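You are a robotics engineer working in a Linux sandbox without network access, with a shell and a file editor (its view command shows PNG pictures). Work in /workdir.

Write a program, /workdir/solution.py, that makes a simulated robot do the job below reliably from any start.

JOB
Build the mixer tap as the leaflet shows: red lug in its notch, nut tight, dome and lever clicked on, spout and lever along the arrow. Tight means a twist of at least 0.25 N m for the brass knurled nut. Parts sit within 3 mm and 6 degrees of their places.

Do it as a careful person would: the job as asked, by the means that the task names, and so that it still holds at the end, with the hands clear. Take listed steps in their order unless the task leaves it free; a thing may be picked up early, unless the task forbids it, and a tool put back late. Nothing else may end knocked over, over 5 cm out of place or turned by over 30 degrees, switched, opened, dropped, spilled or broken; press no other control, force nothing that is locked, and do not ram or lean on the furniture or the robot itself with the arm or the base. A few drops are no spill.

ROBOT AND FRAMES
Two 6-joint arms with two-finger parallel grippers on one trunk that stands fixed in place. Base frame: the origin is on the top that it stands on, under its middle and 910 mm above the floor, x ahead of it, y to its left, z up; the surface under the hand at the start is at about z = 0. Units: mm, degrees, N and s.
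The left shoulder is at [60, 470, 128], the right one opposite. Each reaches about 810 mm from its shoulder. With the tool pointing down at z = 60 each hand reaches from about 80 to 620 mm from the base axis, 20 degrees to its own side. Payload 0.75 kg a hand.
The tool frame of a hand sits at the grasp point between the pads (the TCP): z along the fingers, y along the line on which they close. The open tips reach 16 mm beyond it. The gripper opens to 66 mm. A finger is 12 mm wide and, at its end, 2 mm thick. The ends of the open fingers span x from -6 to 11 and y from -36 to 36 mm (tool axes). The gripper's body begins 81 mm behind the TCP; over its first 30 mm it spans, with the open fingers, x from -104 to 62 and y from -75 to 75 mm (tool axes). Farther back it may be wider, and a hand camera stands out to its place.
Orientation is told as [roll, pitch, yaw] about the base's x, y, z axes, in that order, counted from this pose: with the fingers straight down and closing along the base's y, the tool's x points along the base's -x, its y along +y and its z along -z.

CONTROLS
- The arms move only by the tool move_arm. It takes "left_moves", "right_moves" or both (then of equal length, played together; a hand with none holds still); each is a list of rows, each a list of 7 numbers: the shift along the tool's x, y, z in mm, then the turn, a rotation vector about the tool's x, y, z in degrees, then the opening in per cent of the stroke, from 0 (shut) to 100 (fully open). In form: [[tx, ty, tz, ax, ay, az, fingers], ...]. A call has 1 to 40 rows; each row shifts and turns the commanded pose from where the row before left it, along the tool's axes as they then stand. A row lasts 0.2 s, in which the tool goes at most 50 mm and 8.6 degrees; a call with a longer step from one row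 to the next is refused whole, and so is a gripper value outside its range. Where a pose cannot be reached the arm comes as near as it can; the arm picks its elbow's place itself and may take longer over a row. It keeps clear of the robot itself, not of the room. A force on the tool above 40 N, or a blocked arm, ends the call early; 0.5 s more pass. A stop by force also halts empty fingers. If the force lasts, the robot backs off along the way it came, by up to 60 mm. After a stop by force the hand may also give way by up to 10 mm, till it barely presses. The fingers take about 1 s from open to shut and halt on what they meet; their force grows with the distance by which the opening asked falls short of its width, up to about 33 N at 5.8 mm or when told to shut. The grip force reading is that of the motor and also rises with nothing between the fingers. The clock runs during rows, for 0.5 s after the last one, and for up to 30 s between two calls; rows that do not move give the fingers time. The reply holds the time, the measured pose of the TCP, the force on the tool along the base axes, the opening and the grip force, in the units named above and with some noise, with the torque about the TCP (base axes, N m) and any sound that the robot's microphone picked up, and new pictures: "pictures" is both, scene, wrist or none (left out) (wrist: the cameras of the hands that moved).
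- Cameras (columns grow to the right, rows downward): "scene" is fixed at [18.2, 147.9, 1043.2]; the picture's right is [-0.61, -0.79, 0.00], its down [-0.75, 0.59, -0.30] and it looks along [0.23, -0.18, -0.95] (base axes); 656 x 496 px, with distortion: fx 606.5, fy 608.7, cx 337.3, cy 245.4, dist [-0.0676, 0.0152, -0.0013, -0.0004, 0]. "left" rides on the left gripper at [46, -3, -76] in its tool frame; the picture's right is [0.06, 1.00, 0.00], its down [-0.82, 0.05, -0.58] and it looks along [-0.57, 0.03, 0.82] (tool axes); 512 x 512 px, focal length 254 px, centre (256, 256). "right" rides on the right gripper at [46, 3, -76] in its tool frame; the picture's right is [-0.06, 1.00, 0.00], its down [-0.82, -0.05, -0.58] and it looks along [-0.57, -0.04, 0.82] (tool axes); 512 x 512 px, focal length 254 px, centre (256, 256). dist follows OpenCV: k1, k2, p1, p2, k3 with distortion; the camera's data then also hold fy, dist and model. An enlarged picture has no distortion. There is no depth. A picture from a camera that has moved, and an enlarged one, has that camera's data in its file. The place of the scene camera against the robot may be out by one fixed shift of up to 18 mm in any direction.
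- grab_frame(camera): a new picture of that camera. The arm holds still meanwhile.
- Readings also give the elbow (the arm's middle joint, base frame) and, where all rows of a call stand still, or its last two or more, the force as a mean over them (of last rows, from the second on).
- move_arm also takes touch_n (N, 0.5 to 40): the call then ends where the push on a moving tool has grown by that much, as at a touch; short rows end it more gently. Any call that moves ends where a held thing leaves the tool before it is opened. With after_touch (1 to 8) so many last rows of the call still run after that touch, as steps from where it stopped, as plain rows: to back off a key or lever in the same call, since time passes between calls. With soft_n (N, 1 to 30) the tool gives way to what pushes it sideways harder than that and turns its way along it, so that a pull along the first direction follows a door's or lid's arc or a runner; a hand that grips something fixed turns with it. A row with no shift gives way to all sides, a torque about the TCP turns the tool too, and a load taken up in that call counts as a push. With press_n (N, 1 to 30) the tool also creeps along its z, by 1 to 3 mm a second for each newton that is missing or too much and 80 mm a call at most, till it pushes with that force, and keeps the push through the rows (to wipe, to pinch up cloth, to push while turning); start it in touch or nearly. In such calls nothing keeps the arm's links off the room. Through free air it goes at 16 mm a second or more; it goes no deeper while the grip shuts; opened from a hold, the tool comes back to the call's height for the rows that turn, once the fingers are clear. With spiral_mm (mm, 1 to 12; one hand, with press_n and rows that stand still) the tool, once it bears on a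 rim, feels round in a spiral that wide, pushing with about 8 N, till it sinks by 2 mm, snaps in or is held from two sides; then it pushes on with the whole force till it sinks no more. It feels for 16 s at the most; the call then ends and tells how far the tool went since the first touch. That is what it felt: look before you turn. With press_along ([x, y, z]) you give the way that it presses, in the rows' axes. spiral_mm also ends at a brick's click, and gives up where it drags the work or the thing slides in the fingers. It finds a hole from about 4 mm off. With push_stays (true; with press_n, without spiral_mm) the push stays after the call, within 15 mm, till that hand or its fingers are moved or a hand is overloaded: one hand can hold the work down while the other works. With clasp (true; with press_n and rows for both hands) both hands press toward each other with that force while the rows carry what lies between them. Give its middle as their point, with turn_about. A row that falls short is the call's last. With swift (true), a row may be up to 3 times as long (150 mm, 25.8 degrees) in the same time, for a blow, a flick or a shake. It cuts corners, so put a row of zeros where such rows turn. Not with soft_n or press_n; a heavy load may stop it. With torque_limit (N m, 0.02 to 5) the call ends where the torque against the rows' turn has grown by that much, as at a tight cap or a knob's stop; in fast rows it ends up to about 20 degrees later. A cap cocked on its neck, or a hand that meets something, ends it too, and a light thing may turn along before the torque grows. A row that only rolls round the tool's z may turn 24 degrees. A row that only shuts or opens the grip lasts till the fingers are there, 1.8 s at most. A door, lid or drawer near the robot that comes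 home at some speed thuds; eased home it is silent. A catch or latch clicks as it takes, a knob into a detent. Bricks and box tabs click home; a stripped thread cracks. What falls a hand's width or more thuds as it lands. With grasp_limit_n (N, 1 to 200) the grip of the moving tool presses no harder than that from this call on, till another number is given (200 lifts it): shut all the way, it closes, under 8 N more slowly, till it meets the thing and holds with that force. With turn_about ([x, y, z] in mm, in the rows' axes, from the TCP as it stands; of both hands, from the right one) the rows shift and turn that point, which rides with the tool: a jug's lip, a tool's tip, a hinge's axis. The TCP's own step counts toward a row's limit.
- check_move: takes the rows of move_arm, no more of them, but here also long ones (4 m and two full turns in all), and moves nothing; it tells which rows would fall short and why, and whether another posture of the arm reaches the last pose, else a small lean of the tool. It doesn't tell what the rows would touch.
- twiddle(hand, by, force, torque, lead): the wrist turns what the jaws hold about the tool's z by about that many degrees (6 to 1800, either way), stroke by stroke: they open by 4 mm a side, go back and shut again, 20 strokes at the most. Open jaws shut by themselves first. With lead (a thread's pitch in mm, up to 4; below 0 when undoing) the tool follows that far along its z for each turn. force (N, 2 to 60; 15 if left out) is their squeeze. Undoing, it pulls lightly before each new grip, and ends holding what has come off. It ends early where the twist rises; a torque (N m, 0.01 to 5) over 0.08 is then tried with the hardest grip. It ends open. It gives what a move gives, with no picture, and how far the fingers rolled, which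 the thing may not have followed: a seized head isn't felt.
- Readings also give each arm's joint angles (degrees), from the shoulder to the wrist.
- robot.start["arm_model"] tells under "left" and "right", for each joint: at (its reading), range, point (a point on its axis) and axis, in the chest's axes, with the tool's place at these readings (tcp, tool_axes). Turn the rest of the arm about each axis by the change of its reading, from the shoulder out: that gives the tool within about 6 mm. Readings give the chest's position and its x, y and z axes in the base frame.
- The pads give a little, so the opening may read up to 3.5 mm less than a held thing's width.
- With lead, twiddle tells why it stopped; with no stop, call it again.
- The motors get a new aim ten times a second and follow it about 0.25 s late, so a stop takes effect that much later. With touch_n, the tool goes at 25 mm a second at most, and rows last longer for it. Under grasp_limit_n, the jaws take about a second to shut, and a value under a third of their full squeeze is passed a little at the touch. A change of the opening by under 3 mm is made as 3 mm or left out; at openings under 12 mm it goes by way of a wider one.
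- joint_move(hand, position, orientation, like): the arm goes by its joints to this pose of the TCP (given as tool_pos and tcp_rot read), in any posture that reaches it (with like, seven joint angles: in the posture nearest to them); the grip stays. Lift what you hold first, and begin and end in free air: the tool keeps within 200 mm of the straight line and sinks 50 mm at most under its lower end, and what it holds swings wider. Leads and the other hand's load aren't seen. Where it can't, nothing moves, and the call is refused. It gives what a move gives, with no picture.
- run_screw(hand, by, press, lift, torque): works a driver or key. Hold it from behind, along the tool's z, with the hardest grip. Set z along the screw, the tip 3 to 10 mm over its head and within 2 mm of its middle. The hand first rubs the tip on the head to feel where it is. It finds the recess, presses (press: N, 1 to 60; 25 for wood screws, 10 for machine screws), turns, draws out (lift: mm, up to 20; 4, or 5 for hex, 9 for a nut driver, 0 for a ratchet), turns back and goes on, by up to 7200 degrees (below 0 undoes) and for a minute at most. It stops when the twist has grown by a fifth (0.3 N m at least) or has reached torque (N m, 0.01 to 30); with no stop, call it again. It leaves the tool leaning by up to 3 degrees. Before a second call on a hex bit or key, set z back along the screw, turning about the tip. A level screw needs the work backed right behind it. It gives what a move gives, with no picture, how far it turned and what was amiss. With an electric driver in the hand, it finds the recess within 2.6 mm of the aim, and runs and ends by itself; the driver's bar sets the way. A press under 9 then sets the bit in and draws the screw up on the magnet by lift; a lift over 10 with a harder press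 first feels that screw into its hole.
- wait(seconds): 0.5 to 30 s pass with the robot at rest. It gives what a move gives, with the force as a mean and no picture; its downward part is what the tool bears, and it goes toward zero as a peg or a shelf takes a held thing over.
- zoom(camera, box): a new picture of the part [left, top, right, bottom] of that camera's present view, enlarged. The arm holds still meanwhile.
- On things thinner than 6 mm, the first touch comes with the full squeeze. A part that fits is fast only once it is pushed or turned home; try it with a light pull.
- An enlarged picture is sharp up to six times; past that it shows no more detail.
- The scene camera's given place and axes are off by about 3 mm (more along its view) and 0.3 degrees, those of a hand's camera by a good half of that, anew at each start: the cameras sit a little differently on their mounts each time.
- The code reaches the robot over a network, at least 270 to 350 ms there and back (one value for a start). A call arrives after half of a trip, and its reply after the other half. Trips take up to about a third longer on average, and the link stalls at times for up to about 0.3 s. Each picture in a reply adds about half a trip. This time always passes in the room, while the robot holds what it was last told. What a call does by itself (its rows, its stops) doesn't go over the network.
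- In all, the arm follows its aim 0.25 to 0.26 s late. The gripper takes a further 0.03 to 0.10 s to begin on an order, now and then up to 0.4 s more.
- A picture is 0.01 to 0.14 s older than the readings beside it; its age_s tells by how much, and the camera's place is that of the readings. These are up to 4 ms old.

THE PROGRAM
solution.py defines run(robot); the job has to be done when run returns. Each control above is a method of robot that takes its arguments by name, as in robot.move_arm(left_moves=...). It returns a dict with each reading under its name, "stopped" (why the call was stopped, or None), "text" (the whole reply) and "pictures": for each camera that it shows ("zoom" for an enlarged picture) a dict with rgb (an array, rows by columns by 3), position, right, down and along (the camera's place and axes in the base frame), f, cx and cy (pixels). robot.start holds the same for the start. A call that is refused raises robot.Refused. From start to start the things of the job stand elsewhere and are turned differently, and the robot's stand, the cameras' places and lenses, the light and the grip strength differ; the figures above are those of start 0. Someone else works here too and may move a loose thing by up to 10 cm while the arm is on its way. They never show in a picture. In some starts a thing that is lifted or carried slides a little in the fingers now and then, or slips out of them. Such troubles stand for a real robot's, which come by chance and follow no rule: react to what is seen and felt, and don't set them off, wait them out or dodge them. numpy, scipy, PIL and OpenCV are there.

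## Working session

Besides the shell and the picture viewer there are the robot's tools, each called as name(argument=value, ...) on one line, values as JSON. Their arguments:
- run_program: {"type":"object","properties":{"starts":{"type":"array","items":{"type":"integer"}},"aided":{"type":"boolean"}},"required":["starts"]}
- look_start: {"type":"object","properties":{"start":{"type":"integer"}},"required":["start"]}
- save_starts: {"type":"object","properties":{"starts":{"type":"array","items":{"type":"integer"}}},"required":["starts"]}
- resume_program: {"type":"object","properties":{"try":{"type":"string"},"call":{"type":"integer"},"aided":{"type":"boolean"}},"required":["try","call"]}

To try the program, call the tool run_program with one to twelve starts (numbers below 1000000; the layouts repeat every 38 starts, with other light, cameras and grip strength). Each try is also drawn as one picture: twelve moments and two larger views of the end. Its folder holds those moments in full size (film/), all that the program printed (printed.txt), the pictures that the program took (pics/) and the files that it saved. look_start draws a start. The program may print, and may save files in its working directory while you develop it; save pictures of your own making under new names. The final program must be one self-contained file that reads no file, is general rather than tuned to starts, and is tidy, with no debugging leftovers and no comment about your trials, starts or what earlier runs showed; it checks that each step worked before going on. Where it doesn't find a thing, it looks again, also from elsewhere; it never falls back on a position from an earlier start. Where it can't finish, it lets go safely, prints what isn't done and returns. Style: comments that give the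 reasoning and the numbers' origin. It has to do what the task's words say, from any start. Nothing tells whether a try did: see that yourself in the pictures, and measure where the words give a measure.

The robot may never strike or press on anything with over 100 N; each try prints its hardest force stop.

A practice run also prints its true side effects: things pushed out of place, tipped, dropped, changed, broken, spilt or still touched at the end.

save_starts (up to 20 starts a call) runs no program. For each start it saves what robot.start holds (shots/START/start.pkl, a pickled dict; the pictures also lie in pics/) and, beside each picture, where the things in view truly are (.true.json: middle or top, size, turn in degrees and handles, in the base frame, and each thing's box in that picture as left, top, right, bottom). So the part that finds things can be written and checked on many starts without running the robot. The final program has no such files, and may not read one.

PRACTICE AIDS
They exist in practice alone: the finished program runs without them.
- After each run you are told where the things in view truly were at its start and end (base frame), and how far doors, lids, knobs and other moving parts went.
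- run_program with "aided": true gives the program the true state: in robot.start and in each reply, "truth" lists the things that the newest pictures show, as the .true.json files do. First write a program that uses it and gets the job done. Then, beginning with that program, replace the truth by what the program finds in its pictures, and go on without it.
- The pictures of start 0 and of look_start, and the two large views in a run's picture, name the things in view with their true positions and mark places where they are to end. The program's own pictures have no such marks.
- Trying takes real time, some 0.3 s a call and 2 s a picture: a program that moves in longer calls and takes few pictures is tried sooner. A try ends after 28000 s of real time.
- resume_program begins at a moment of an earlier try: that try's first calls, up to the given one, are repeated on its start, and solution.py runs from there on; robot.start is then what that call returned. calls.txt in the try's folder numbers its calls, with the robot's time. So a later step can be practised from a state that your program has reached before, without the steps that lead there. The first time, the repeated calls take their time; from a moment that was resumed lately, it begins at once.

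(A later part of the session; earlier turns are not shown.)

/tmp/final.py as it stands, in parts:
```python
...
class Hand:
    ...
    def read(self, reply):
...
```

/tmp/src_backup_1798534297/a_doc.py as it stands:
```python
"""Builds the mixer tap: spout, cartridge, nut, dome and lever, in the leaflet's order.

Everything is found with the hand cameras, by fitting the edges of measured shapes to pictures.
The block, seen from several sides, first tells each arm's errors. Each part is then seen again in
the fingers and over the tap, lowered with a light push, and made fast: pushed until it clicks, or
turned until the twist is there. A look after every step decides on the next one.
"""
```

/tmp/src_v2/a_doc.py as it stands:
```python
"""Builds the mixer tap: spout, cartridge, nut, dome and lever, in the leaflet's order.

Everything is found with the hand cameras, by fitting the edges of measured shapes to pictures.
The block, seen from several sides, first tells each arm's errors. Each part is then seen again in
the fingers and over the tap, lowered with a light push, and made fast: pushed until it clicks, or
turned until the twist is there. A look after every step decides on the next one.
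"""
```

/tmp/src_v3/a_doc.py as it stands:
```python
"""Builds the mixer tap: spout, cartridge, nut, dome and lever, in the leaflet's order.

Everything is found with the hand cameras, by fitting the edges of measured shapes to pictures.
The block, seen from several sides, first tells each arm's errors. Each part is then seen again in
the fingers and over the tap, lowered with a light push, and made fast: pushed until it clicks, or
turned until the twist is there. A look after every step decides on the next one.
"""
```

```bash
cd /workdir; cat src/k_job.py
```

```text
# ---------------------------------------------------------------------------------------------
# The job
# ---------------------------------------------------------------------------------------------
# The leaflet's order, and the heights of each part's origin over the block's top: clear of all
# that is on the tap (the arm sags by 7 mm under the spout), meeting the rim that it has to pass,
# resting loosely, and home.
Seat = namedtuple("Seat", "clear meets rests home")
SEATS = {"spout": Seat(100, 93, 11, 9), "cartridge": Seat(93, 93, 64.6, 64.6),
         "nut": Seat(130.6, 93, 85.9, 81.2), "dome": Seat(130.6, 109, 65.5, 63.5),
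         "lever": Seat(130.6, 130.6, 121.5, 120)}
HEADED = ("spout", "cartridge", "lever")  # these end in line with the block; the others are round
PITCH = 1.5
TIGHT = 0.5  # N m: twice what is asked, as the reading carries up to 0.2 of the joints' friction
TAP_TOP = [(x, y, z) for x in (-40, 40) for y in (-40, 40) for z in (0, 110)]


class Job(Bench):
    """Builds the tap. Each step is chosen from what was last seen, so that a slip or a thing that
    has been moved only means looking again."""

    def __init__(self, robot):
        super().__init__(robot)
        self.fast = set()  # the parts that have clicked, and the nut once it is tight
        self.set_aside = set()  # the parts that have been moved to a better pose
        self.tries = 0  # steps spent on the present part
        self.last_seen = None  # where the part in hand was when it went missing
        self.by_tips = False  # whether a grip has just failed to click the part on
        self.attempt = None  # the hand and its pose with which the present step took its part

    def on_axis(self, z, angle=0.0):
        return self.poses["block"] @ shift(z=z) @ turn(Z, angle)

    def held(self, hand):
        """The held part's pose in the block's axes."""
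        return inv(self.poses["block"]) @ hand.pose @ hand.hold

    def press(self, hand, newtons, rows, **options):
        hand.press(-self.poses["block"][:3, 2], newtons, rows, **options)
        log('  press', newtons, options, untwist(self.held(hand)), txt(hand))  #DBG
        self.check_grip(hand)

    # -- looking --------------------------------------------------------------------------------
    def refit(self, hand, name, pose, mm, degrees):
        """A part's pose from one picture, with the hand staying where it is."""
        points = carry(pose, skin_of(SHAPES[name][:1]) if name == "spout" else SKINS[name])
        if name == "spout":
            points = np.vstack([points, carry(pose @ TUBE, [(0, 0, 45)])])
        view = hand.look(points, 4 + mm)
        others = placed(self.tap(name), self.poses["block"])
        starts = [(1, 0), (3, 0)] + [(2, angle) for angle in (-30, -15, 15, 30) if name == "lever"]
        gripped = frame(GRIPS[name][1] * Z)
        fits = [fit_shape(SHAPES[name], [view], pose @ turn(Z, angle), doubt(mm * k, degrees * k, gripped),
                          reach=4 * k, others=others, guesses=60 * k) for k, angle in starts]
        fit = max(fits, key=lambda fit: fit.score + 0.08 * (fit is fits[0]))  # the expected pose is favoured
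        # A held part may have slid down, or swung about the line on which the fingers close. Its true
        # pose then fits by more than 0.5, while the expected one may still catch 0.3 of the edges.
        if hand.load and fit.score < 0.45:
            pads = hand.pose @ frame(PADS)
            starts = [shift(z=-slid) @ pads @ turn(Y, swung) @ inv(pads) @ pose
                      for slid in (0, 14, 28) for swung in range(-64, 65, 16)]
            shifted = max((fit_shape(SHAPES[name], [view], start, doubt((5, 2, 5), (4, 8, 4), inv(start) @ pads),
                                     reach=10, others=others, guesses=80) for start in starts),
                          key=lambda fit: fit.merit)
            log(' wide', name, fit.score, shifted.score, shifted.merit, untwist(inv(pads) @ shifted.pose @ inv(pose) @ pads))  #DBG
            if shifted.score > max(fit.score + 0.15, 0.45):
                fit = shifted
                fits.append(fit)  #DBG
        log(' refit', name, fit.score, round(fit.seen), fits.index(fit), untwist(inv(pose) @ fit.pose)); keep('refit ' + name, view, [(name, fit.pose)])  #DBG
        # Of the spout a hand on its tube sees little, but the opening already tells that it is there.
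        if fit.score < (0.21 if hand.load == "spout" else FOUND):
            raise Missing(name)
        return fit.pose

    def refit_hold(self, hand):
        self.check_grip(hand)
        pose = self.refit(hand, hand.load, hand.pose @ hand.hold, 2, 3)
        hand.hold = inv(hand.pose) @ pose

    def refit_block(self, views, others, but=None, glimpse=False):
        """The arm's errors change a little with its posture, so the block is fitted anew in the
        posture in which it is worked on. A mere glimpse of it cannot tell that it is gone."""
        block = self.poses["block"]
        for wider in (1, 6):
            cov = doubt(1, 0.5, inv(block) @ views[0].pose) + doubt(
                (1.5 * wider, 1.5 * wider, 0.5), (0.2, 0.2, 0.6 * wider))
            fit = fit_shape(self.tap(but), views, block, cov, reach=4.5 * wider, others=others,
                            guesses=40 * wider, slack=0.12 * len(views) ** 1.5)
            if fit.score > FOUND or glimpse:
                break
        log(' block', fit.score, round(fit.seen), wider, 'top moved', carry(inv(block) @ fit.pose, [0, 0, 93]) - [0, 0, 93], rotvec(inv(block) @ fit.pose))  #DBG
        [keep('block', view, [('block', fit.pose)] + [(n, fit.pose @ s) for n, s in self.seated.items() if n != but]) for view in views]  #DBG
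        if fit.score > 0.2:
            self.set_block(fit.pose)
        elif not glimpse:
            raise Missing("block")

    def check(self, name):
        """Measures how a part sits on the tap, and forgets its place if it is not there."""
        believed = self.seated[name]
        long = name in ("spout", "lever")  # these are seen with their surroundings, in case they have swung
        points = [radius * heading(a) + z * Z for a in range(0, 360, 45)
                  for radius, z in ((45, 0), (85 if long else 45, believed[2, 3] + 65))]
        views = self.close_views(carry(self.poses["block"], points), 215, ["block", *self.seated], 30)
        self.refit_block(views, placed(SHAPES[name], self.poses[name]), name)
        others = placed(self.tap(name), self.poses["block"])

        def best(starts):
            return max((fit_shape(SHAPES[name], views, start, doubt((1.5, 1.5, 4), (2.5, 2.5, 4)), reach=6,
                                  others=others, guesses=60, slack=0.3) for start in starts), key=lambda fit: fit.merit)

        home = SEATS[name].home
        heights = np.arange(home, max(believed[2, 3], home) + (45 if name == "spout" else 12), 8)
        fit = best([self.poses[name]] + [self.on_axis(z, yaw(believed)) for z in heights])
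        if long and fit.weakest < 0.35:
            fit = best(fit.pose @ turn(Z, angle) for angle in range(0, 360, 6))
            fit = best([fit.pose] + [self.on_axis(z, yaw(inv(self.poses["block"]) @ fit.pose)) for z in heights])
        if name == "cartridge":
            start, red = lug_turned(views, fit.pose, others)
            log('  red', red, yaw(inv(fit.pose) @ start))  #DBG
            if red > 0.15:
                fit = fit_shape(SHAPES[name], views, start, doubt(1, (1, 1, 3)), reach=3, others=others, slack=0.3)
        log('check', name, fit.score, fit.parts, untwist(inv(self.poses["block"]) @ fit.pose)); [keep('check ' + name, view, [(name, fit.pose)]) for view in views]  #DBG
        # The spout's ring has the dome's outline, so the dome must show better than the nut under it.
        under = name == "dome" and fit_shape(SHAPES["nut"], views, self.poses["nut"], doubt(1.5, 1.5), reach=3,
                                             others=placed(SHAPES["block"], self.poses["block"]), slack=0.3).score
        if fit.score < max(0.25, under):
            del self.poses[name], self.seated[name]
        else:
            self.note(name, fit.pose)
        if name == "spout" and name in self.seated:
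            self.check_heading()

    def check_heading(self):
        """Measures the spout's heading to a degree, by its whole length. It has to be right before
        the click: after that the block turns sooner than the spout."""
        views = self.close_views(carry(self.poses["spout"], SKINS["spout"]), 270, ["spout"])
        self.refit_block(views, placed(SHAPES["spout"], self.poses["spout"]), "spout")
        others = placed(SHAPES["block"], self.poses["block"])
        fit = max((fit_shape(SHAPES["spout"], views, self.poses["spout"] @ turn(Z, angle), doubt(1, 1.5), reach=5,
                             others=others, slack=0.3) for angle in range(-9, 10, 3)), key=lambda fit: fit.score)
        log('check heading', fit.score, fit.parts, untwist(inv(self.poses["block"]) @ fit.pose)); [keep('check spout', view, [('spout', fit.pose)]) for view in views]  #DBG
        if fit.score > FOUND:
            self.note("spout", fit.pose)

    def note(self, name, pose):
        """Takes down a part's pose, and whether that is on the tap."""
        self.poses[name] = pose
        seat = inv(self.poses["block"]) @ pose
        self.seated.pop(name, None)
        if np.hypot(*seat[:2, 3]) < 25 and tilt(seat) < 40:
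            self.seated[name] = seat

    def engaged(self, name, seat):
        """Whether a part at this pose in the block's axes needs no more than pushing or turning."""
        low = SEATS[name].meets - 4 if name == "spout" else SEATS[name].rests + 3.5
        in_line = name not in ("cartridge", "lever") or abs(yaw(seat)) < 12
        # A nut that hangs on the cartridge's collar is cocked by 6 degrees or more.
        level = tilt(seat) < (3 + self.tries / 2 if name == "nut" else 14)
        return seat[2, 3] < low and np.hypot(*seat[:2, 3]) < 5 and level and in_line

    def is_home(self, name):
        """Heights in pictures are good to 1 or 2 mm only, so the click and the twist decide. The
        cartridge stands 7 mm higher while its lug is on the rim."""
        seat = self.seated.get(name)
        if seat is None or name in HEADED and abs(yaw(seat)) > (5.5 if name == "cartridge" else 6):
            return False
        above = seat[2, 3] - SEATS[name].home
        return above < 3.5 if name == "cartridge" else above < 6 and name in self.fast

    # -- taking and leaving ---------------------------------------------------------------------
    def check_grip(self, hand):
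        # The pads give, so the opening reads up to 3.5 mm less than the width.
        if not max(hand.grasp.width - 6, 1) < hand.gap < hand.grasp.width + 5:
            raise Missing(hand.load)

    def take(self, hand, name, grasp):
        """Closes the fingers on the part, after a last look from just short of it."""
        hand.opening = grasp.opening
        tool = self.poses[name] @ grasp.tool
        self.attempt = hand, tool
        self.go(hand, tool @ shift(z=-45))
        self.note(name, self.refit(hand, name, self.poses[name], 2, 1.5))
        hand.settle(self.poses[name] @ grasp.tool @ shift(z=-35), 1.5)
        if hand.line(self.poses[name] @ grasp.tool, 8, touch_n=22):
            raise Trouble(f"the fingers meet something short of the {name}")
        self.shut(hand, name, grasp)

    def shut(self, hand, name, grasp):
        hand.settle(self.poses[name] @ grasp.tool, 1.2)
        hand.grip(0 if grasp.width < grasp.opening else grasp.opening)
        log(' shut', name, txt(hand))  #DBG
        hand.load, hand.grasp, hand.hold = name, grasp, inv(hand.pose) @ self.poses[name]
        self.check_grip(hand)

    def release(self, hand, sink=0.0):
        """Lets go of the part and draws the fingers back. They first sink by so many mm where the
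        part would otherwise stay lying on one of them."""
        self.note(hand.load, shift(z=-sink) @ hand.pose @ hand.hold)
        hand.load = None
        hand.grip(STROKE if sink else hand.grasp.opening)
        if sink:
            hand.line(shift(z=-sink) @ hand.pose, 5)
        self.back_off(hand, 80 if sink else 45)

    def back_off(self, hand, mm=45):
        for away in (hand.pose @ shift(z=-mm), hand.pose @ shift(z=-45)):
            if straight(hand.links, hand.joints, away, 8, 3) is not None:
                hand.line(away, 8)
                return
        hand.rise(40)

    def set_down(self, hand, pose):
        """Stands the held part at a pose on the top, the board or the block. It may have slid
        down in the fingers, so the way down ends at a touch."""
        self.go(hand, shift(z=28) @ pose @ inv(hand.hold))
        if not hand.line(shift(z=7) @ pose @ inv(hand.hold), 4, touch_n=10):
            hand.settle(shift(z=7) @ pose @ inv(hand.hold), 2.0)
        for _ in range(6):
            height = hand.pose[2, 3]
            hand.press(-Z, 2, 6)
            if height - hand.pose[2, 3] < 1.5:
                break
        self.release(hand)

    def put_back(self, hand):
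        """Sets the held part down where it was taken, after a look at how it hangs: let go askew, it
        would topple and roll. If it has swung, the hand may have room only elsewhere or with the
        part on its side; as a last resort the hand goes back the way it came."""
        name, pose = hand.load, self.poses[hand.load]

        def cost(way):
            reach = Reach(self.room, hand, floor=floor_under(name, way.poses[-1]))
            return way.cost + reach.cost((at @ inv(hand.hold) for at in way.poses), hand.grasp.opening)

        with suppress(Missing):
            hand.hold = inv(hand.pose) @ self.refit(hand, name, hand.pose @ hand.hold, 2, 3)
        if hand.swung or hand.shuns(pose @ inv(hand.hold)):
            ways = [Way(extra, [shift(z=28) @ end, end])
                    for extra, end in ((40, pose @ hand.grasp.tool @ hand.hold), (0, pose))]
            ways += self.ways_aside(name, frame(pose[:3, 3]) @ DOWN @ hand.hold)
            pose = min(ways, key=cost).poses[-1]
            log('put back', name, cost(ways[0]), cost(ways[1]), min(map(cost, ways)), len(ways), pose[:3, 3], tilt(pose), 'lean', angle_between((pose @ inv(hand.hold))[:3, 2], -Z))  #DBG
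        try:
            self.set_down(hand, pose)
        except Trouble:
            hand.barred.append(pose @ inv(hand.hold))  # another place is chosen next
            raise

    def nudge(self, name):
        """Slides a part that cannot be taken where it lies. It weighs 3 N at the most, so a push
        well over the joints' friction means that it is stuck."""
        if not self.inspect(name, [self.poses[name]]):
            return
        hand, first, last = choose_nudge(self.room, name)
        hand.opening = 0.0
        hand.barred.append(first)  # should this not help, another push is chosen next
        self.go(hand, first @ shift(z=-45))
< truncated lines 258-434 >
...hold), 4)
        self.press(hand, 3, 5)
        if height() > 85:
            self.press(hand, 3, 5, spiral_mm=6)
            if height() > 85:
                return False
        for z in (74, 62):
            if self.held(hand)[2, 3] > z + 4:
                hand.line(self.on_axis(z, angle) @ inv(hand.hold), 5)
                if height() > z + 8:
                    break
        return self.held(hand)[2, 3] < 80

    def sink(self, hand, angle):
        """Lowers the held part with a light push, and gives whether it rests. Where it is held
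        up, it feels round for the opening, or turns to and fro for the notch or the stem's square."""
        name, seat = hand.load, SEATS[hand.load]
        rests = seat.rests + 7 * (name == "cartridge" and abs(angle) > 1)  # the lug lies on the rim

        def above():
            return self.held(hand)[2, 3] - rests

        if self.held(hand)[2, 3] > seat.meets:
            hand.line(self.on_axis(seat.meets - 3, angle) @ inv(hand.hold), 4)
        stalls = 0
        while stalls < 3:
            before = above()
            # A push of 5 N lowers the hand by about 3 mm a row.
            self.press(hand, 5 + 2 * stalls, int(np.clip(before / 3 + 4, 5, 20)))
            stalled = before - above() < 1
            if above() < (4.5 if stalled else 2.5):  # the readings' heights are good to 3 mm
                return True
            stalls += stalled
            if stalled and (name == "cartridge" and above() < 11 or name == "lever" and stalls == 2):
                for turned in (4 * stalls, -8 * stalls, 4 * stalls):
                    self.press(hand, 3, 3 * abs(turned) // 4 + 2, turned=turned)
                    if name == "cartridge" and abs(hand.torque[2]) > 0.3:
                        # The notch holds the lug, with some 4 degrees of play to either side.
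                        self.press(hand, 3, 6, turned=-6 * np.sign(turned))
                        return True
            elif stalled:
                self.press(hand, 6, 5, spiral_mm=2 + stalls)
        return above() < 4.5

    # -- making it fast -------------------------------------------------------------------------
    def click(self, hand, snaps):
        """Pushes the part harder and harder until one more snap has been heard. The pads slide
        down chrome from about 20 N on; then the fingertips on its top get their turn."""
        name, start, hardest = hand.load, self.held(hand), 0.0
        tips = hand.grasp.width == hand.grasp.opening
        down = hand.links.tool(hand.q)[:3, :3].T @ -self.poses["block"][:3, 2]
        for newtons in range(10, 66, 4):
            if hand.snaps > snaps or self.held(hand)[2, 3] < start[2, 3] - 7:  # a click takes 2 mm
                break
            if newtons <= 30:
                self.press(hand, newtons, 6)
            # Beyond what press_n gives, the command is led deeper, up to the robot's stop at 40 N.
            elif hand.move([np.r_[1.5 * down, 0, 0, 0]] + [np.zeros(6)] * 3):
                hardest = 40
                break
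            hardest = max(hardest, hand.force[2])
            log('  click', newtons, untwist(self.held(hand)), txt(hand))  #DBG
        # What bears all that the robot can push has clicked before, or stands too high in the next look.
        if hand.snaps > snaps or tips and hardest > 34:
            self.fast.add(name)
        self.by_tips = name not in self.fast and not tips
        if self.held(hand)[2, 3] < SEATS[name].home - 3:
            hand.hold = inv(hand.pose) @ self.on_axis(SEATS[name].home, yaw(start))

    def push_top(self, name):
        """Clicks a part on with the fingertips."""
        self.by_tips = False
        hand, grasp, _ = choose_stroke(self.room, name, tip_grasps(name), self.poses[name], 0)
        snaps = hand.snaps
        self.take(hand, name, grasp)
        del self.seated[name]
        self.press(hand, 6, 8)
        hand.hold = inv(hand.pose) @ self.poses[name]
        self.click(hand, snaps)
        self.press(hand, 1, 8)
        self.release(hand)

    def arc(self, hand, tool, degrees, lead=0.0, step=7.0):
        """Joint angles that carry this pose of the tool round the tap's axis."""
        block, path = self.poses["block"], [hand.joints]
        for angle in np.linspace(0, degrees, int(abs(degrees) / step) + 2)[1:]:
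            about = block @ shift(z=lead * angle / 360) @ turn(Z, angle) @ inv(block)
            path.append(hand.links.solve(about @ tool, path[-1]))
            if hand.links.margin(path[-1]) < 0:
                raise Trouble("a turn is out of reach")
        return path[1:]

    def push_home(self, name):
        """Takes a part that sits on the tap, swivels it if it is the spout, and clicks it on."""
        angle, degrees = yaw(self.seated[name]), 0.0
        if name == "spout":
            free = self.swivel_room()
            degrees = -min((angle, angle - 360 * np.sign(angle)), key=lambda a: abs(a) + 10 * max(
                a - max(free), min(free) - a, 0))
        options = [grasp for grasp in grasps(name) if grasp.cost < 3]
        hand, grasp, arc = choose_stroke(self.room, name, options, self.on_axis(SEATS[name].home, angle), degrees)
        snaps = hand.snaps
        self.take(hand, name, grasp)
        angle = yaw(self.seated.pop(name))
        # Above its seals the spout turns freely; on them it would drag the block along.
        z = max(self.held(hand)[2, 3], 25 if abs(arc) > 2 else 0)
        hand.settle(self.on_axis(z, angle) @ inv(hand.hold), 2.0, hand.hold[:3, 3])
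        if name == "spout":
            hand.follow(self.arc(hand, self.on_axis(z, angle) @ inv(hand.hold), arc, step=3), spin=4, drag=0)
            hand.settle(self.on_axis(z, angle + arc) @ inv(hand.hold), 1.0, hand.hold[:3, 3])
        if not self.sink(hand, angle + arc):
            raise Trouble(f"the {name} does not go down")
        if arc == degrees:
            self.click(hand, snaps)
        self.press(hand, 1, 8)
        self.release(hand)

    def screw(self):
        """Runs the nut down in strokes, clockwise, and tightens it. Before each new grip the nut is
        seen afresh, so that the fingers close round it and do not drag the block."""
        self.note("nut", self.poses["block"] @ shift(*self.seated["nut"][:3, 3]))
        options = [grasp for grasp in grasps("nut") if grasp.cost < 3]
        hand, grasp, arc = choose_stroke(self.room, "nut", options, self.poses["nut"], -300)
        self.take(hand, "nut", grasp)
        turned = 0.0
        while True:
            self.seated.pop("nut")
            start = self.held(hand)
            tool = self.on_axis(start[2, 3]) @ grasp.tool
            went = self.stroke(hand, tool, arc)
            turned -= went
            log(' stroke', round(went), round(turned), untwist(self.held(hand)), txt(hand))  #DBG
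            # From its first thread to its seat the nut takes three turns.
            if "nut" in self.fast or turned > 5 * 360:
                break
            z = self.held(hand)[2, 3]
            hand.load = None
            hand.grip(STROKE)
            hand.follow(self.arc(hand, self.on_axis(z, went) @ grasp.tool, -went))
            seen = inv(self.poses["block"]) @ self.refit(hand, "nut", self.on_axis(z), 2, 1)
            self.set_block(self.poses["block"] @ shift(*seen[:2, 3]))
            self.note("nut", self.on_axis(seen[2, 3]))
            self.shut(hand, "nut", grasp)
        self.release(hand)

    def stroke(self, hand, tool, arc):
        """One stroke of the nut, slow enough that the stop on torque comes within 0.5 N m. Gives
        how far it went."""
        def resistance():
            return hand.torque @ self.poses["block"][:3, 2]

        went, first = 0.0, yaw(self.held(hand))
        while went > arc + 2:
            block = self.poses["block"]
            here = block @ shift(z=PITCH * went / 360) @ turn(Z, went) @ inv(block) @ tool
            part = max(arc - went, -75)
            stopped = hand.follow(self.arc(hand, here, part, PITCH, 2.4), drag=0, torque_limit=0.2)
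            self.check_grip(hand)
            went += wrap(yaw(self.held(hand)) - first - went)
            log('  turned', round(went, 1), stopped, resistance(), untwist(self.held(hand))[:3], txt(hand))  #DBG
            if stopped or resistance() > 0.25:
                # The wrist gives a degree for 0.14 N m. If it is the seat, the hand stays behind.
                before = yaw(self.held(hand))
                for _ in range(14):
                    if resistance() > TIGHT:
                        print(f"The nut is tight at {resistance():.2f} N m.")
                        self.fast.add("nut")
                        return went
                    if wrap(before - yaw(self.held(hand))) > 5:
                        break
                    hand.follow(self.arc(hand, hand.pose, -1.0))
                    log('   step', round(wrap(yaw(self.held(hand)) - first), 2), resistance(), txt(hand))  #DBG
                went += wrap(yaw(self.held(hand)) - first - went)
            if part > -75 and not stopped:
                break
        return went

    # -- the whole ------------------------------------------------------------------------------
    def advance(self, name):
        """One step toward having this part home, and a look at what came of it."""
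        self.attempt = None
        if name not in self.poses:
            return self.find(name)
        if name not in self.seated or not self.engaged(name, self.seated[name]):
            self.mount(name)
        elif self.by_tips and (name != "spout" or abs(yaw(self.seated[name])) < 3):
            self.push_top(name)
        elif name == "nut":
            self.screw()
        elif name == "cartridge":
            self.mount(name)
        else:
            self.push_home(name)
        self.look_at(name)

    def find(self, name):
        """Finds a part that has been moved or has fallen: near its last place, on the tap, all over."""
        if self.last_seen is None or not self.search_near(name, self.last_seen):
            self.troubles += 1
            self.note(name, self.on_axis(SEATS[name].rests))
            self.look_at(name)
            if name not in self.poses:
                self.search_all(name)
        self.note(name, self.poses[name])

    def look_at(self, name):
        """Looks where the part is believed to be, and forgets that place if it is not there."""
        if name in self.poses:
            self.last_seen = middle_of(name, self.poses[name])
        if name in self.seated:
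            seat = self.seated[name]
            self.check(name)
            if name in self.fast:
                self.confirm_fast(name, seat)
        elif name in self.poses:
            self.fast.discard(name)
            self.inspect(name, [self.poses[name]])

    def confirm_fast(self, name, seat):
        """Chrome can deceive, so it takes three looks from different sides to overrule a click or a twist."""
        for _ in range(2):
            if not self.is_home(name):
                self.troubles += 1
                self.note(name, self.poses["block"] @ seat)
                self.check(name)
        if not self.is_home(name):
            self.fast.discard(name)
            if name in self.seated and self.seated[name][2, 3] < SEATS[name].home + 6:
                raise Lost(f"the {name} has clicked on askew")

    def let_go(self):
        """Frees the hands after a trouble. A part that is still held stays on the tap if it is
        well on, and otherwise goes back to where it was taken."""
        for hand in self.hands:
            name = hand.load
            if name:
                pose, seat = hand.pose @ hand.hold, self.held(hand)
                over_tap = np.hypot(*seat[:2, 3]) < 8
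                moved = pose[:3, 3] - self.poses[name][:3, 3]
                if hand.gap < max(hand.grasp.width - 12, 1):  # it has slipped out, and lies somewhere below
                    print(f"The {name} is not in the fingers.")
                    hand.load, self.last_seen = None, middle_of(name, pose)
                    if over_tap:
                        self.note(name, pose)
                    elif np.linalg.norm(moved) > 45:
                        del self.poses[name]
                        hand.opening = STROKE  # in free air; open fingers hide less in the search
                elif over_tap and seat[2, 3] < SEATS[name].meets - 6 or np.linalg.norm(moved) < 8:
                    hand.press(-Z, 1, 8)
                    self.release(hand)
                    continue
                else:
                    hand.rise(20)
                    self.put_back(hand)
                    continue
            if not self.parked(hand):
                hand.grip(max(hand.opening, hand.gap + 10) if hand.opening < STROKE - 10 else STROKE)
                self.back_off(hand)

    def build(self, name):
        trouble, self.troubles, self.by_tips, self.last_seen = None, 0, False, None
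        for hand in self.hands:
            hand.barred.clear()
        for self.tries in range(30):
            try:
                if trouble:
                    log('TROUBLE', repr(trouble))  #DBG
                    self.let_go()
                    self.recover(name, trouble)
                    trouble = None
                if self.is_home(name):
                    return
                self.advance(name)
            except (Trouble, self.robot.Refused) as error:
                log(traceback.format_exc(limit=-3))  #DBG
                print(f"Trying again: {error}.")
                trouble = error
        raise Lost(f"the {name} is not home")

    def recover(self, name, trouble):
        """Bars the grasp that has failed, and looks again at whatever may have changed."""
        self.troubles += 1
        if self.attempt:
            self.attempt[0].barred.append(self.attempt[1])
        if isinstance(trouble, Missing) and trouble.args[0] == "block":
            self.find_block(min(self.hands, key=self.parked))
            self.refit_block(self.close_views(carry(self.poses["block"], TAP_TOP), 260, ["block", *self.seated]), [])
        self.look_at(name)

    def run(self):
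        self.map_room(self.calibrate())
        for name in SEATS:
            log('=====', name, self.hands[0].reply['time_s'], self.hands[1].reply['time_s'])  #DBG
            self.build(name)


def run(robot):
    job = Job(robot)
    try:
        job.run()
        print("The tap is built.")
    except Exception as error:  # whatever the cause, the hands still have to let go and get clear
        log(traceback.format_exc())  #DBG
        print(f"Stopped: {error}. Not done: {', '.join(name for name in SEATS if not job.is_home(name))}.")
    for _ in range(5):
        try:
            job.let_go()
            for hand in job.hands:
                job.park(hand)
            return
        except (Trouble, robot.Refused) as error:
            print(f"The hands are not yet clear: {error}.")
```

```bash
cd /workdir; sed -n 250,440p src/k_job.py
```

```text
        """Slides a part that cannot be taken where it lies. It weighs 3 N at the most, so a push
        well over the joints' friction means that it is stuck."""
        if not self.inspect(name, [self.poses[name]]):
            return
        hand, first, last = choose_nudge(self.room, name)
        hand.opening = 0.0
        hand.barred.append(first)  # should this not help, another push is chosen next
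        self.go(hand, first @ shift(z=-45))
        hand.settle(first @ shift(z=-35), 2.0)
        if not hand.line(first, 8, touch_n=10):
            hand.settle(first, 2.0)
            hand.line(last, 4, touch_n=10)
            went = (hand.pose - first)[:3, 3] * [1, 1, 0]
            self.note(name, frame(went - 10 * unit(went)) @ self.poses[name])
            hand.line(frame(-8 * unit(went)) @ hand.pose, 4)
        self.back_off(hand, 90)  # to where the gripper's body was: there the fingers can open
        hand.grip(STROKE)

    # -- bringing a part to the tap -------------------------------------------------------------
    def swivel_room(self):
        """The headings of the spout, in steps of 15 degrees, from which it swivels to the arrow
        without striking anything. They may pass 180 degrees, where the long way round is free."""
        solids = self.room.solids(["block", "spout"])
        free = [0]
        for step in (15, -15):
            for angle in range(step, 22 * step, step):
                if min(clear_of(solids, carry(self.on_axis(z, angle), SKINS["spout"])).min()
                       for z in (9, 100)) < 28:
                    break
                free.append(angle)
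        return free

    def ways_home(self, name):
        """A part may go on at another heading than its last one, and be taken afresh there."""
        seat = SEATS[name]
        angles = {"spout": self.swivel_room, "lever": lambda: [0]}.get(name, lambda: range(-180, 180, 15))()
        return [Way(3 + abs(angle) / 90 if angle and name in HEADED else 0,
                    [self.on_axis(z, angle) for z in (seat.clear + 12, max(seat.home, 28))]) for angle in angles]

    def lever_grasps(self, reach):
        """The ten grasps with which this hand best puts the lever on, each as (cost, reach, tool)."""
        there, way = Reach(self.room, reach.hand, ["lever"], at_tap=True), self.ways_home("lever")[0]
        return sorted(((grasp.cost + there.cost(at @ grasp.tool for at in way.poses), reach, grasp.tool)
                       for grasp in grasps("lever")), key=lambda option: option[0])[:10]

    def ways_aside(self, name, pose):
        """Where no grasp serves both here and on the tap, the part is first set down in a better
        pose: upright, or lying where a slanted hand can take it. An overturned one is laid on its
        side. The lever's blade bars the way from there, so it is leant on its rim, and let fall
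        upright: its centre of gravity is 15 mm high and 22 mm from that rim, which allows 55 degrees."""
        block = self.poses["block"]
        stances = [(0, UPRIGHT)] if name != "spout" else []  # it does not stand without its rest
        if tilt(pose) > 125:
            stances = [(8, SIDE @ turn(Z, angle)) for angle in (45, 135)]
        elif tilt(pose) > 55 and name == "lever":
            stances = [(0, turn(X, angle)) for angle in (35, -35)]
        elif tilt(pose) > 55 or name == "spout":
            stances += [(8, frame_zx((0, 0, 0), pose[:3, 2] * [1, 1, 0], pose[:3, 0]))]
        if name == "lever":
            stances += [(25, frame(axes=pose[:3, :3]))]  # as a last resort, out of a corner as it lies
        # The top is known to be there only between the part and the block, and a little beside.
        # The board may lie on it; the last millimetres are felt.
        middle = middle_of(name, pose) * [1, 1, 0] + BOARD_TOP * Z
        places = [(0, frame(middle))] + [
            (1 + far / 150, frame(middle + far * heading(bearing(block[:3, 3] - middle) + angle)))
            for far in (90, 180) for angle in range(-80, 81, 40)]
        if name in ("cartridge", "nut", "dome"):
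            places += [(0, block @ shift(x, y)) for x in (75, 135) for y in (54, -54)]
        solids = self.room.solids([name, "block"]) + placed(SHAPES["block"][1:], block)
        reaches = [Reach(self.room, hand, [name]) for hand in self.hands]
        onward = []
        if name == "lever":  # its heading on the tap leaves few grasps, so it may have to change hands
            onward = [option for reach in reaches for option in self.lever_grasps(reach)]
            places += [(2, frame(middle + share * (block[:3, 3] - middle) * [1, 1, 0] + aside * X))
                       for share in (0.55, 0.7) for aside in (-70, 0, 70)]
        ways = []
        for (cost, stance), (far, place), angle in itertools.product(stances, places, range(-180, 180, 15)):
            end = place @ turn(Z, angle) @ resting(name, stance, 0)
            points, change = carry(end, SKINS[name]), untwist(inv(pose) @ end)
            on_block = place[2, 3] > 30
            if (np.linalg.norm(change[:3]) < 80 and np.linalg.norm(change[3:]) < 40 or on_block and cost
                    or clear_of(solids, points).min() < 8
                    or not on_block and clear_of(placed(SHAPES["block"][:1], block), points + 30 * Z).min() < 20):
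                continue
            if cost and name not in ("spout", "lever"):  # it has to be taken again, slanting from its top
                cost += min(reach.cost([end @ across(GRIPS[name][1], bearing(end[2, :2]) + side, lean)])
                            for reach in reaches for side, lean in ((0, 45), (180, -45)))
            elif onward and stance is UPRIGHT:
                cost += min(20, *(later + reach.cost([end @ tool]) for later, reach, tool in onward))
            if cost < np.inf:
                ways.append(Way(cost + far, [shift(z=28) @ end, end]))
        return sorted(ways, key=lambda way: way.cost)

    def mount(self, name):
        """Takes the part and puts it onto the tap, or at least into a better pose."""
        cost, choice = choose_grasp(self.room, name, self.ways_home(name), False)
        aside = False
        # Over 12, hand and arm would be cramped. A standing lever easily changes hands, and the cost
        # of that includes its way onto the tap.
        stands = name == "lever" and tilt(self.poses[name]) < 45
        if cost > (6 if stands else 12):
            other_cost, other = choose_grasp(self.room, name, self.ways_aside(name, self.poses[name]), True)
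            better = other_cost < cost - 1 if stands else other_cost < cost + 3 and name not in self.set_aside
            if other is not None and (choice is None or better):
                choice, aside = other, True
        if choice is None:
            return self.nudge(name)
        hand, grasp, way = choice
        self.take(hand, name, grasp)
        was_on = self.seated.pop(name, None)
        hand.rise(30 if was_on is None else max(SEATS[name].clear + 10 - was_on[2, 3], 15))
        self.refit_hold(hand)
        if aside:
            self.set_aside.add(name)
            return self.set_down(hand, way.poses[-1])
        # A part that has slid by 10 mm hangs by its very end, and would swing on the way.
        slid = np.linalg.norm(carry(hand.hold @ grasp.tool, PADS) - PADS)
        log(' slid', name, slid)  #DBG
        if slid > 10 and name != "spout" and was_on is None and self.tries < 10:
            print(f"The {name} has slid in the fingers; taking it afresh.")
            return self.put_back(hand)
        angle = yaw(inv(self.poses["block"]) @ way.poses[-1])
        by_tube = name == "spout" and grasp.width < 30
        snaps = hand.snaps
        for _ in range(3):
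            self.hover(hand, angle, by_tube)
            if self.hang(hand, angle) if by_tube else self.sink(hand, angle):
                break
            hand.rise(max(SEATS[name].clear + 12 - self.held(hand)[2, 3], 10))
        else:
            hand.barred.append(hand.pose)  # another grasp or heading is chosen next
            raise Trouble(f"the {name} does not go down")
        if by_tube:
            # The spout stays cocked where it is let go, or slides down; the fingers allow for both.
            return self.release(hand, sink=max(self.held(hand)[2, 3] - 30, 0.5))
        if name == "nut":  # its flange may bear on the cartridge's collar, 2 mm short of the thread
            self.press(hand, 6, 5, spiral_mm=2)
        if name in ("dome", "lever") and grasp.cost < 1.5:  # the spout's heading is measured first
            self.click(hand, snaps)
        self.press(hand, 1, 8)
        self.release(hand)

    def hover(self, hand, angle, by_tube):
        """Brings the held part over the tap, sees both in the same posture, and lines them up. With
        a grip on the spout's tube a finger hides most of the tap, which is then first seen from a
        way back."""
        seat = SEATS[hand.load]

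        def aim(z):
            tools = [self.on_axis(at, angle) @ inv(hand.hold) for at in (z, max(seat.home, 28))]
            if hand.swung and Reach(self.room, hand, at_tap=True).cost(tools) == np.inf:
                raise Trouble(f"the {hand.load} has swung too far in the fingers")
            return tools[0]

        def see_block(glimpse):
            view = hand.look(carry(self.poses["block"], TAP_TOP), 5)
            self.refit_block([view], placed(SHAPES[hand.load], hand.pose @ hand.hold), glimpse=glimpse)

        if by_tube:
            above, reach = aim(seat.clear + 20), Reach(self.room, hand)
            spots = [shift(*above[:2, :3] @ (x, 0, z)) @ above
                     for x, z in ((-110, -70), (-76, -68), (-110, -20), (-40, -100), (-50, -45))]
            for spot in [spot for spot in spots if reach.cost([spot], hand.gap) < 12][:1]:
                self.go(hand, spot)
                see_block(False)
        self.go(hand, aim(seat.clear + 12))
        for _ in range(3):
            self.refit_hold(hand)
            see_block(by_tube)
            off = np.hypot(*self.held(hand)[:2, 3])
            hand.settle(aim(seat.clear + 7), 1.2, hand.hold[:3, 3])
            if off < 6:
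                break
        hand.settle(aim(seat.meets + 3), 0.8, hand.hold[:3, 3])
        log(' above', untwist(self.held(hand)), txt(hand))  #DBG

    def hang(self, hand, angle):
        """Slips the spout's ring over the body, and gives whether it is well on. A grip on the tube
        bears little, so it pushes only to feel for the opening; looks tell if the ring goes along."""
        def height():
            self.refit_hold(hand)
            log(' hang', untwist(self.held(hand)), txt(hand))  #DBG
            return self.held(hand)[2, 3]

        hand.line(self.on_axis(90, angle) @ inv(hand.hold), 4)
        self.press(hand, 3, 5)
        if height() > 85:
            self.press(hand, 3, 5, spiral_mm=6)
            if height() > 85:
                return False
        for z in (74, 62):
```

```bash
cd /workdir; cat src/h_grasp.py
```

```text
# ---------------------------------------------------------------------------------------------
# Choosing a grasp
# ---------------------------------------------------------------------------------------------
TIPS = np.array([3.4, 0, 16])  # the middle of the fingertips, in the tool's axes
PADS = np.array([1.5, 0, 6])  # and that of the pads
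# Width between the pads, and the height of their middle on the part: so high that the fingertips
# stay clear of the spout's tube, the body's rim and the dome; and where it has fallen over.
GRIPS = {"spout": (54.4, 54, 54), "cartridge": (35.2, 40, 28), "nut": (48.7, 15, 14),
         "dome": (55.2, 32, 24), "lever": (45, 14, 7)}
# The pads let a part swing about the line on which they close from about 0.15 N m on. The spout
# (3 N) is therefore held in line with its tube, or by the tube at its centre of gravity.
BALANCE = 60.0  # mm along the tube

Grasp = namedtuple("Grasp", "cost tool width opening")  # tool: its pose in the part's axes
Way = namedtuple("Way", "cost poses")  # poses of a part, from hovering to set down


def across(height, azimuth, lean):
    """Tool across a part's axis, leaning about the line on which the fingers close. With a lean
    below 0 the fingers point toward the azimuth, away from the camera."""
    return shift(z=height) @ turn(Z, azimuth) @ turn(Y, lean) @ DOWN @ shift(*-PADS)


def serves(name, height, azimuth, lean):
    """Whether the hand keeps off the spout's tube, and off the lever's blade, which it would turn."""
    if name == "lever":
        balls = hand_balls(across(height, azimuth, lean), GRIPS[name][0])
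        return (clear_of(SHAPES[name][1:2], balls[:, :3]) - balls[:, 3]).min() > 3
    return name != "spout" or azimuth % 180 == 90 and abs(lean) < 40


def azimuths(name, pose):
    """Of a round part that lies at this pose, some grasps close exactly level."""
    level = 45 < tilt(pose) < 135 and name not in ("spout", "lever")
    return bearing(pose[2, :2]) * level + np.arange(0, 360, 15)


def grasps(name, pose=np.eye(4)):
    """The grasps across a part's axis that serve on the tap, the most upright ones first."""
    width, height, _ = GRIPS[name]
    return [Grasp((lean / 22) ** 2, across(height, azimuth, lean), width, min(STROKE, width + 22))
            for lean in (0, -8, 10, -16, 20, -25, 32, -35, 45, -45, 55, -55, 65, -65, 78, -78, 90, -90)
            for azimuth in azimuths(name, pose) if serves(name, height, azimuth, lean)]


def loose_grasps(name, pose):
    """The grasps with which a part is only moved about: from any side, and for tight corners also
    with a narrow opening, or by two flat faces."""
    width, height = GRIPS[name][0], GRIPS[name][1 if tilt(pose) < 45 else 2]
    found = [Grasp(cost, across(height, azimuth, lean), width, opening)
             for lean in range(-165, 181, 15) for azimuth in azimuths(name, pose) if serves(name, height, azimuth, lean)
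             for cost, opening in ((0, min(STROKE, width + 22)), (4, width + 9))]
    # The cost, the middle between the faces, the pads' distance from there, and the width.
    faces = {"nut": [(3, shift(z=14), 20, 28)], "dome": [(3, shift(z=27), 22, 54.5)],
             "lever": [(0, BLADE @ shift(out), 2, 5.2) for out in (28, 45)]}.get(name, [])
    for (cost, middle, off, wide), azimuth, side in itertools.product(faces, azimuths(name, pose), (Y, -Y)):
        if name != "lever" or abs(wrap(2 * azimuth)) >= 120:
            tool = middle @ turn(Z, azimuth) @ frame_zx((-off, 0, 0), X, side) @ shift(*-PADS)
            found.append(Grasp(cost, tool, wide, np.clip(wide + 11, 44, STROKE)))
    return found


def tube_grasps():
    """The spout from its side, where the pads' width takes the ring's push. The camera faces the
    ring, and sees it the better the more the fingers point toward it."""
    found = []
    for roll, lean in itertools.product((50, 60, 70, 80, 90, 105), (-30, -20, -10, 0, 12)):
        for side in (1, -1):
            tool = (TUBE @ shift(z=BALANCE) @ turn(Z, side * roll) @ frame_zx((0, 0, 0), X, Z)
                    @ turn(Y, lean) @ shift(*-PADS) @ shift(z=-2))
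            found.append(Grasp(2 + ((lean + 25) / 20) ** 2 + ((roll - 70) / 25) ** 2, tool, 19.4, 34))
    return found


def tip_grasps(name):
    """No grip: the fingertips 4 mm over the part's top, on the middle of its rim."""
    top, opening = {"spout": (54, 48), "dome": (54, 37), "lever": (24, 20)}[name]
    return [Grasp((lean / 14) ** 2, shift(z=top + 4) @ turn(Z, azimuth) @ turn(Y, lean) @ DOWN @ shift(*-TIPS),
                  opening, opening) for lean in (0, -8, 8, -16, 16, -25, 25, -35) for azimuth in range(0, 360, 15)]


class Reach:
    """Costs of tool poses for one hand, by posture and by how tight the room is there."""

    def __init__(self, room, hand, skip=(), floor=BOARD_TOP, at_tap=False, margin=0.0):
        self.hand, self.clearance, self.margin = hand, room.gauge(hand, skip, floor, at_tap), margin
        self.known = {}

    def cost(self, poses, gap=STROKE):
        """The highest cost among poses that follow one another; endless if a joint has to jump."""
        worst, last = 0.0, None
        for pose in poses:
            key = (gap, *np.round(pose[:3].ravel() + 1e-4, 2))
                self.known[key] = self._cost(pose, gap)
            cost, q = self.known[key]
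            if cost == np.inf or last is not None and np.abs(q - last).max() > 50:
                return np.inf
            worst, last = max(worst, cost), q
        return worst

    def _cost(self, pose, gap):
        q = self.hand.links.solve(pose)
        cost = np.inf if self.hand.shuns(pose) else strain(self.hand.links, q)
        if cost < np.inf:
            room = self.clearance(arm_balls(self.hand, q, gap)) - self.margin
            fingers, rest = room[:2 * len(FINGER)].min(), room[2 * len(FINGER):].min()
            cost += np.inf if fingers < 1 or rest < 4 else (
                3 * max(1 - fingers / 8, 0) ** 2 + 4 * max(1 - rest / 30, 0) ** 2)
        return cost, q


def floor_under(name, pose):
    """Height of the board or the top under the place where the part is taken, 2 mm generous."""
    points = carry(pose, skin_of(SHAPES[name][:1]) if name == "cartridge" else SKINS[name])
    place = carry(pose @ TUBE, BALANCE * Z) if name == "spout" else carry(pose, GRIPS[name][1] * Z)
    return np.clip(points[np.linalg.norm((points - place)[:, :2], axis=1) < 45, 2].min(), -12, BOARD_TOP) + 2


def slant_cost(tool):
    """A hand that slants far comes near the top with its body."""
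    return (angle_between(tool[:3, 2], -Z) / 35) ** 2 if tool[2, 2] < -0.4 else np.inf


def choose_grasp(room, name, ways, aside):
    """The least cost, and the (hand, grasp, way) with which the part can be taken where it is
    and brought along one of the ways: onto the tap, or aside."""
    pose, best = room.poses[name], (np.inf, None)
    floor = floor_under(name, pose)
    options = (loose_grasps if aside else grasps)(name, pose) + (tube_grasps() if name == "spout" else [])
    on_tap = np.hypot(*(inv(room.poses["block"]) @ pose)[:2, 3]) < 25
    for hand in room.hands:
        here, there = Reach(room, hand, [name], floor, on_tap), Reach(room, hand, [name], at_tap=not aside)
        for grasp in options:
            tool = pose @ grasp.tool
            cost = grasp.cost + (slant_cost(tool) if aside else 0)
            if cost < best[0] and tool[2, 2] < -0.4:
                cost += here.cost([tool @ shift(z=-45), tool, shift(z=30) @ tool], grasp.opening)
                for way in ways:
                    total = cost + way.cost
                    if aside and total < best[0]:
                        total += slant_cost(way.poses[-1] @ grasp.tool)
                    if total < best[0]:
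                        total += there.cost((at @ grasp.tool for at in way.poses), grasp.opening if aside else STROKE)
                        best = min(best, (total, (hand, grasp, way)), key=lambda found: found[0])
    log('choose', name, 'aside' * aside, best[0], best[1] and (best[1][0].name, best[1][1].width, 'lean', round(angle_between(best[1][1].tool[:3, 2], -Z)), 'way', round(best[1][2].cost, 1)))  #DBG
    return best


def choose_nudge(room, name):
    """The (hand, first pose, last pose) with which the shut fingertips best slide a part out of a
    corner where no grasp has room. They push 12 mm up: lower, a sagging hand would drag what
    bears the part; higher, the part would topple."""
    pose, solids = room.poses[name], room.solids([name])
    points, middle = carry(pose, SKINS[name]), carry(pose, GRIPS[name][2] * Z)
    floor = np.clip(points[:, 2].min(), BOARD_TOP, BLOCK_TOP)
    reaches = [Reach(room, hand, [name], floor - 4) for hand in room.hands]
    steep = sorted((grasp for grasp in loose_grasps(name, pose) if grasp.cost < 4),
                   key=lambda grasp: slant_cost(pose @ grasp.tool))[:24:2]

    def gap(way):  # 15 mm up, where the block counts that stands on feet, but not a top that bears the part
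        return clear_of(solids, points + way + 15 * Z).min()

    slides = []
    for angle, far in itertools.product(range(0, 360, 10), (50, 90, 130, 180)):
        way = far * heading(angle)
        # The top is only known to be there in front of the trunk.
        if (middle + way)[0] > 80 and min(gap(way * k) for k in np.linspace(0, 1, 10)) > min(gap(0 * way), 4) - 2:
            overhead = clear_of(solids, middle + way + np.outer((50, 100, 150), Z)).min()
            taking = min(reach.cost([frame(way) @ pose @ grasp.tool], grasp.opening)
                         for reach in reaches for grasp in steep)
            slides.append((far / 50 + max(130 - overhead, 0) / 12 + 2 * min(taking, 12), angle, way))
    best = np.inf, None
    for along in reaches:
        beside = Reach(room, along.hand, floor=floor)
        for wish, angle, way in sorted(slides, key=lambda slide: slide[0]):
            behind = middle - np.outer(range(0, 200, 3), heading(angle))
            tips = np.r_[behind[np.argmax(clear_of(placed(SHAPES[name], pose), behind) > 16), :2], floor + 12]
            for lean, sway, azimuth in itertools.product((0, -20, 20, -40, 40), (0, -20, 20), range(0, 360, 45)):
                first = frame(tips) @ turn(Z, angle + azimuth) @ turn(Y, lean) @ turn(X, sway) @ DOWN @ shift(*-TIPS)
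                cost = wish + slant_cost(first)
                if cost < best[0]:
                    cost += beside.cost([first @ shift(z=-45), first], 0)
                if cost < best[0]:
                    cost += along.cost((frame(k * way) @ first for k in np.linspace(0, 1, 13)), 0)
                    best = min(best, (cost, (along.hand, first, frame(way) @ first)), key=lambda found: found[0])
    log('nudge', name, best[0], best[1] and (best[1][0].name, 'lean', round(angle_between(best[1][1][:3, 2], -Z)), (best[1][2] - best[1][1])[:2, 3]))  #DBG
    if best[1] is None:
        raise Trouble(f"neither hand can take the {name}")
    return best[1]


def choose_stroke(room, name, options, low, degrees):
    """The (hand, grasp, arc) with which a part on the tap is best taken, brought down to the pose
    low and turned there toward so many degrees. A unit of cost weighs as 12 degrees."""
    best = -np.inf, None
    for hand in room.hands:
        reach = Reach(room, hand, [name], at_tap=True)
        for grasp in options:
            tool = room.poses[name] @ grasp.tool
            cost = reach.cost([tool @ shift(z=-45), tool, low @ grasp.tool], grasp.opening)
            arc = 0.0
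            while cost < np.inf:
                if abs(arc) >= min(abs(degrees), 15):
                    merit = abs(arc) + 60 * (arc == degrees) - 12 * (grasp.cost + cost)
                    best = max(best, (merit, (hand, grasp, arc)), key=lambda found: found[0])
                if arc == degrees:
                    break
                before, arc = arc, arc + np.clip(degrees - arc, -15, 15)
                arc = degrees if abs(arc - degrees) < 1e-6 else arc
                cost = max(cost, reach.cost((low @ turn(Z, a) @ grasp.tool for a in (before, arc)), grasp.opening))
    log('stroke', name, round(degrees), best[0], best[1] and (best[1][0].name, 'lean', angle_between(best[1][1].tool[:3, 2], -Z).round(), 'arc', round(best[1][2])))  #DBG
    if best[1] is None:
        raise Trouble(f"neither hand can reach the {name} on the tap")
    return best[1]
```

```bash
cd /workdir; python3 dev/final.py /workdir/solution.py; cp solution.py dev/final_v4.py; rm -rf /tmp/src_v4; cp -r src /tmp/src_v4; md5sum solution.py; wc solution.py; grep -n "DBG\|log(\|keep(\|open(\|chaos\|truth\|traceback" solution.py | head; python3 -c "import ast;ast.parse(open('solution.py').read());print('ok')"; for s in $(seq 1074 1111); do echo -n "$s:$((s%38)) "; done
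```

```text
2321 lines; long: []
unused: ['_']
  local unused in hides {'eye'}
undefined: set()
334aee7966eb2f705a96419d105124b4  solution.py
  2320  15223 119278 solution.py
336:            smooth = cv2.GaussianBlur(np.log(self.rgb.astype(np.float32) + 25), (0, 0), blur)
432:            merit = (np.log(np.minimum(total, 1) + 0.3) @ weight
1195:        self.logs = [cv2.GaussianBlur(np.log(view.rgb.astype(np.float32) + 25), (0, 0), 0.7)
1282:        colour = np.log(sample(view.rgb, pixels) + 25.0)
1309:        colour = np.log(sample(view.rgb, pixels) + 5.0)
ok
1074:10 1075:11 1076:12 1077:13 1078:14 1079:15 1080:16 1081:17 1082:18 1083:19 1084:20 1085:21 1086:22 1087:23 1088:24 1089:25 1090:26 1091:27 1092:28 1093:29 1094:30 1095:31 1096:32 1097:33 1098:34 1099:35 1100:36 1101:37 1102:0 1103:1 1104:2 1105:3 1106:4 1107:5 1108:6 1109:7 1110:8 1111:9 
```

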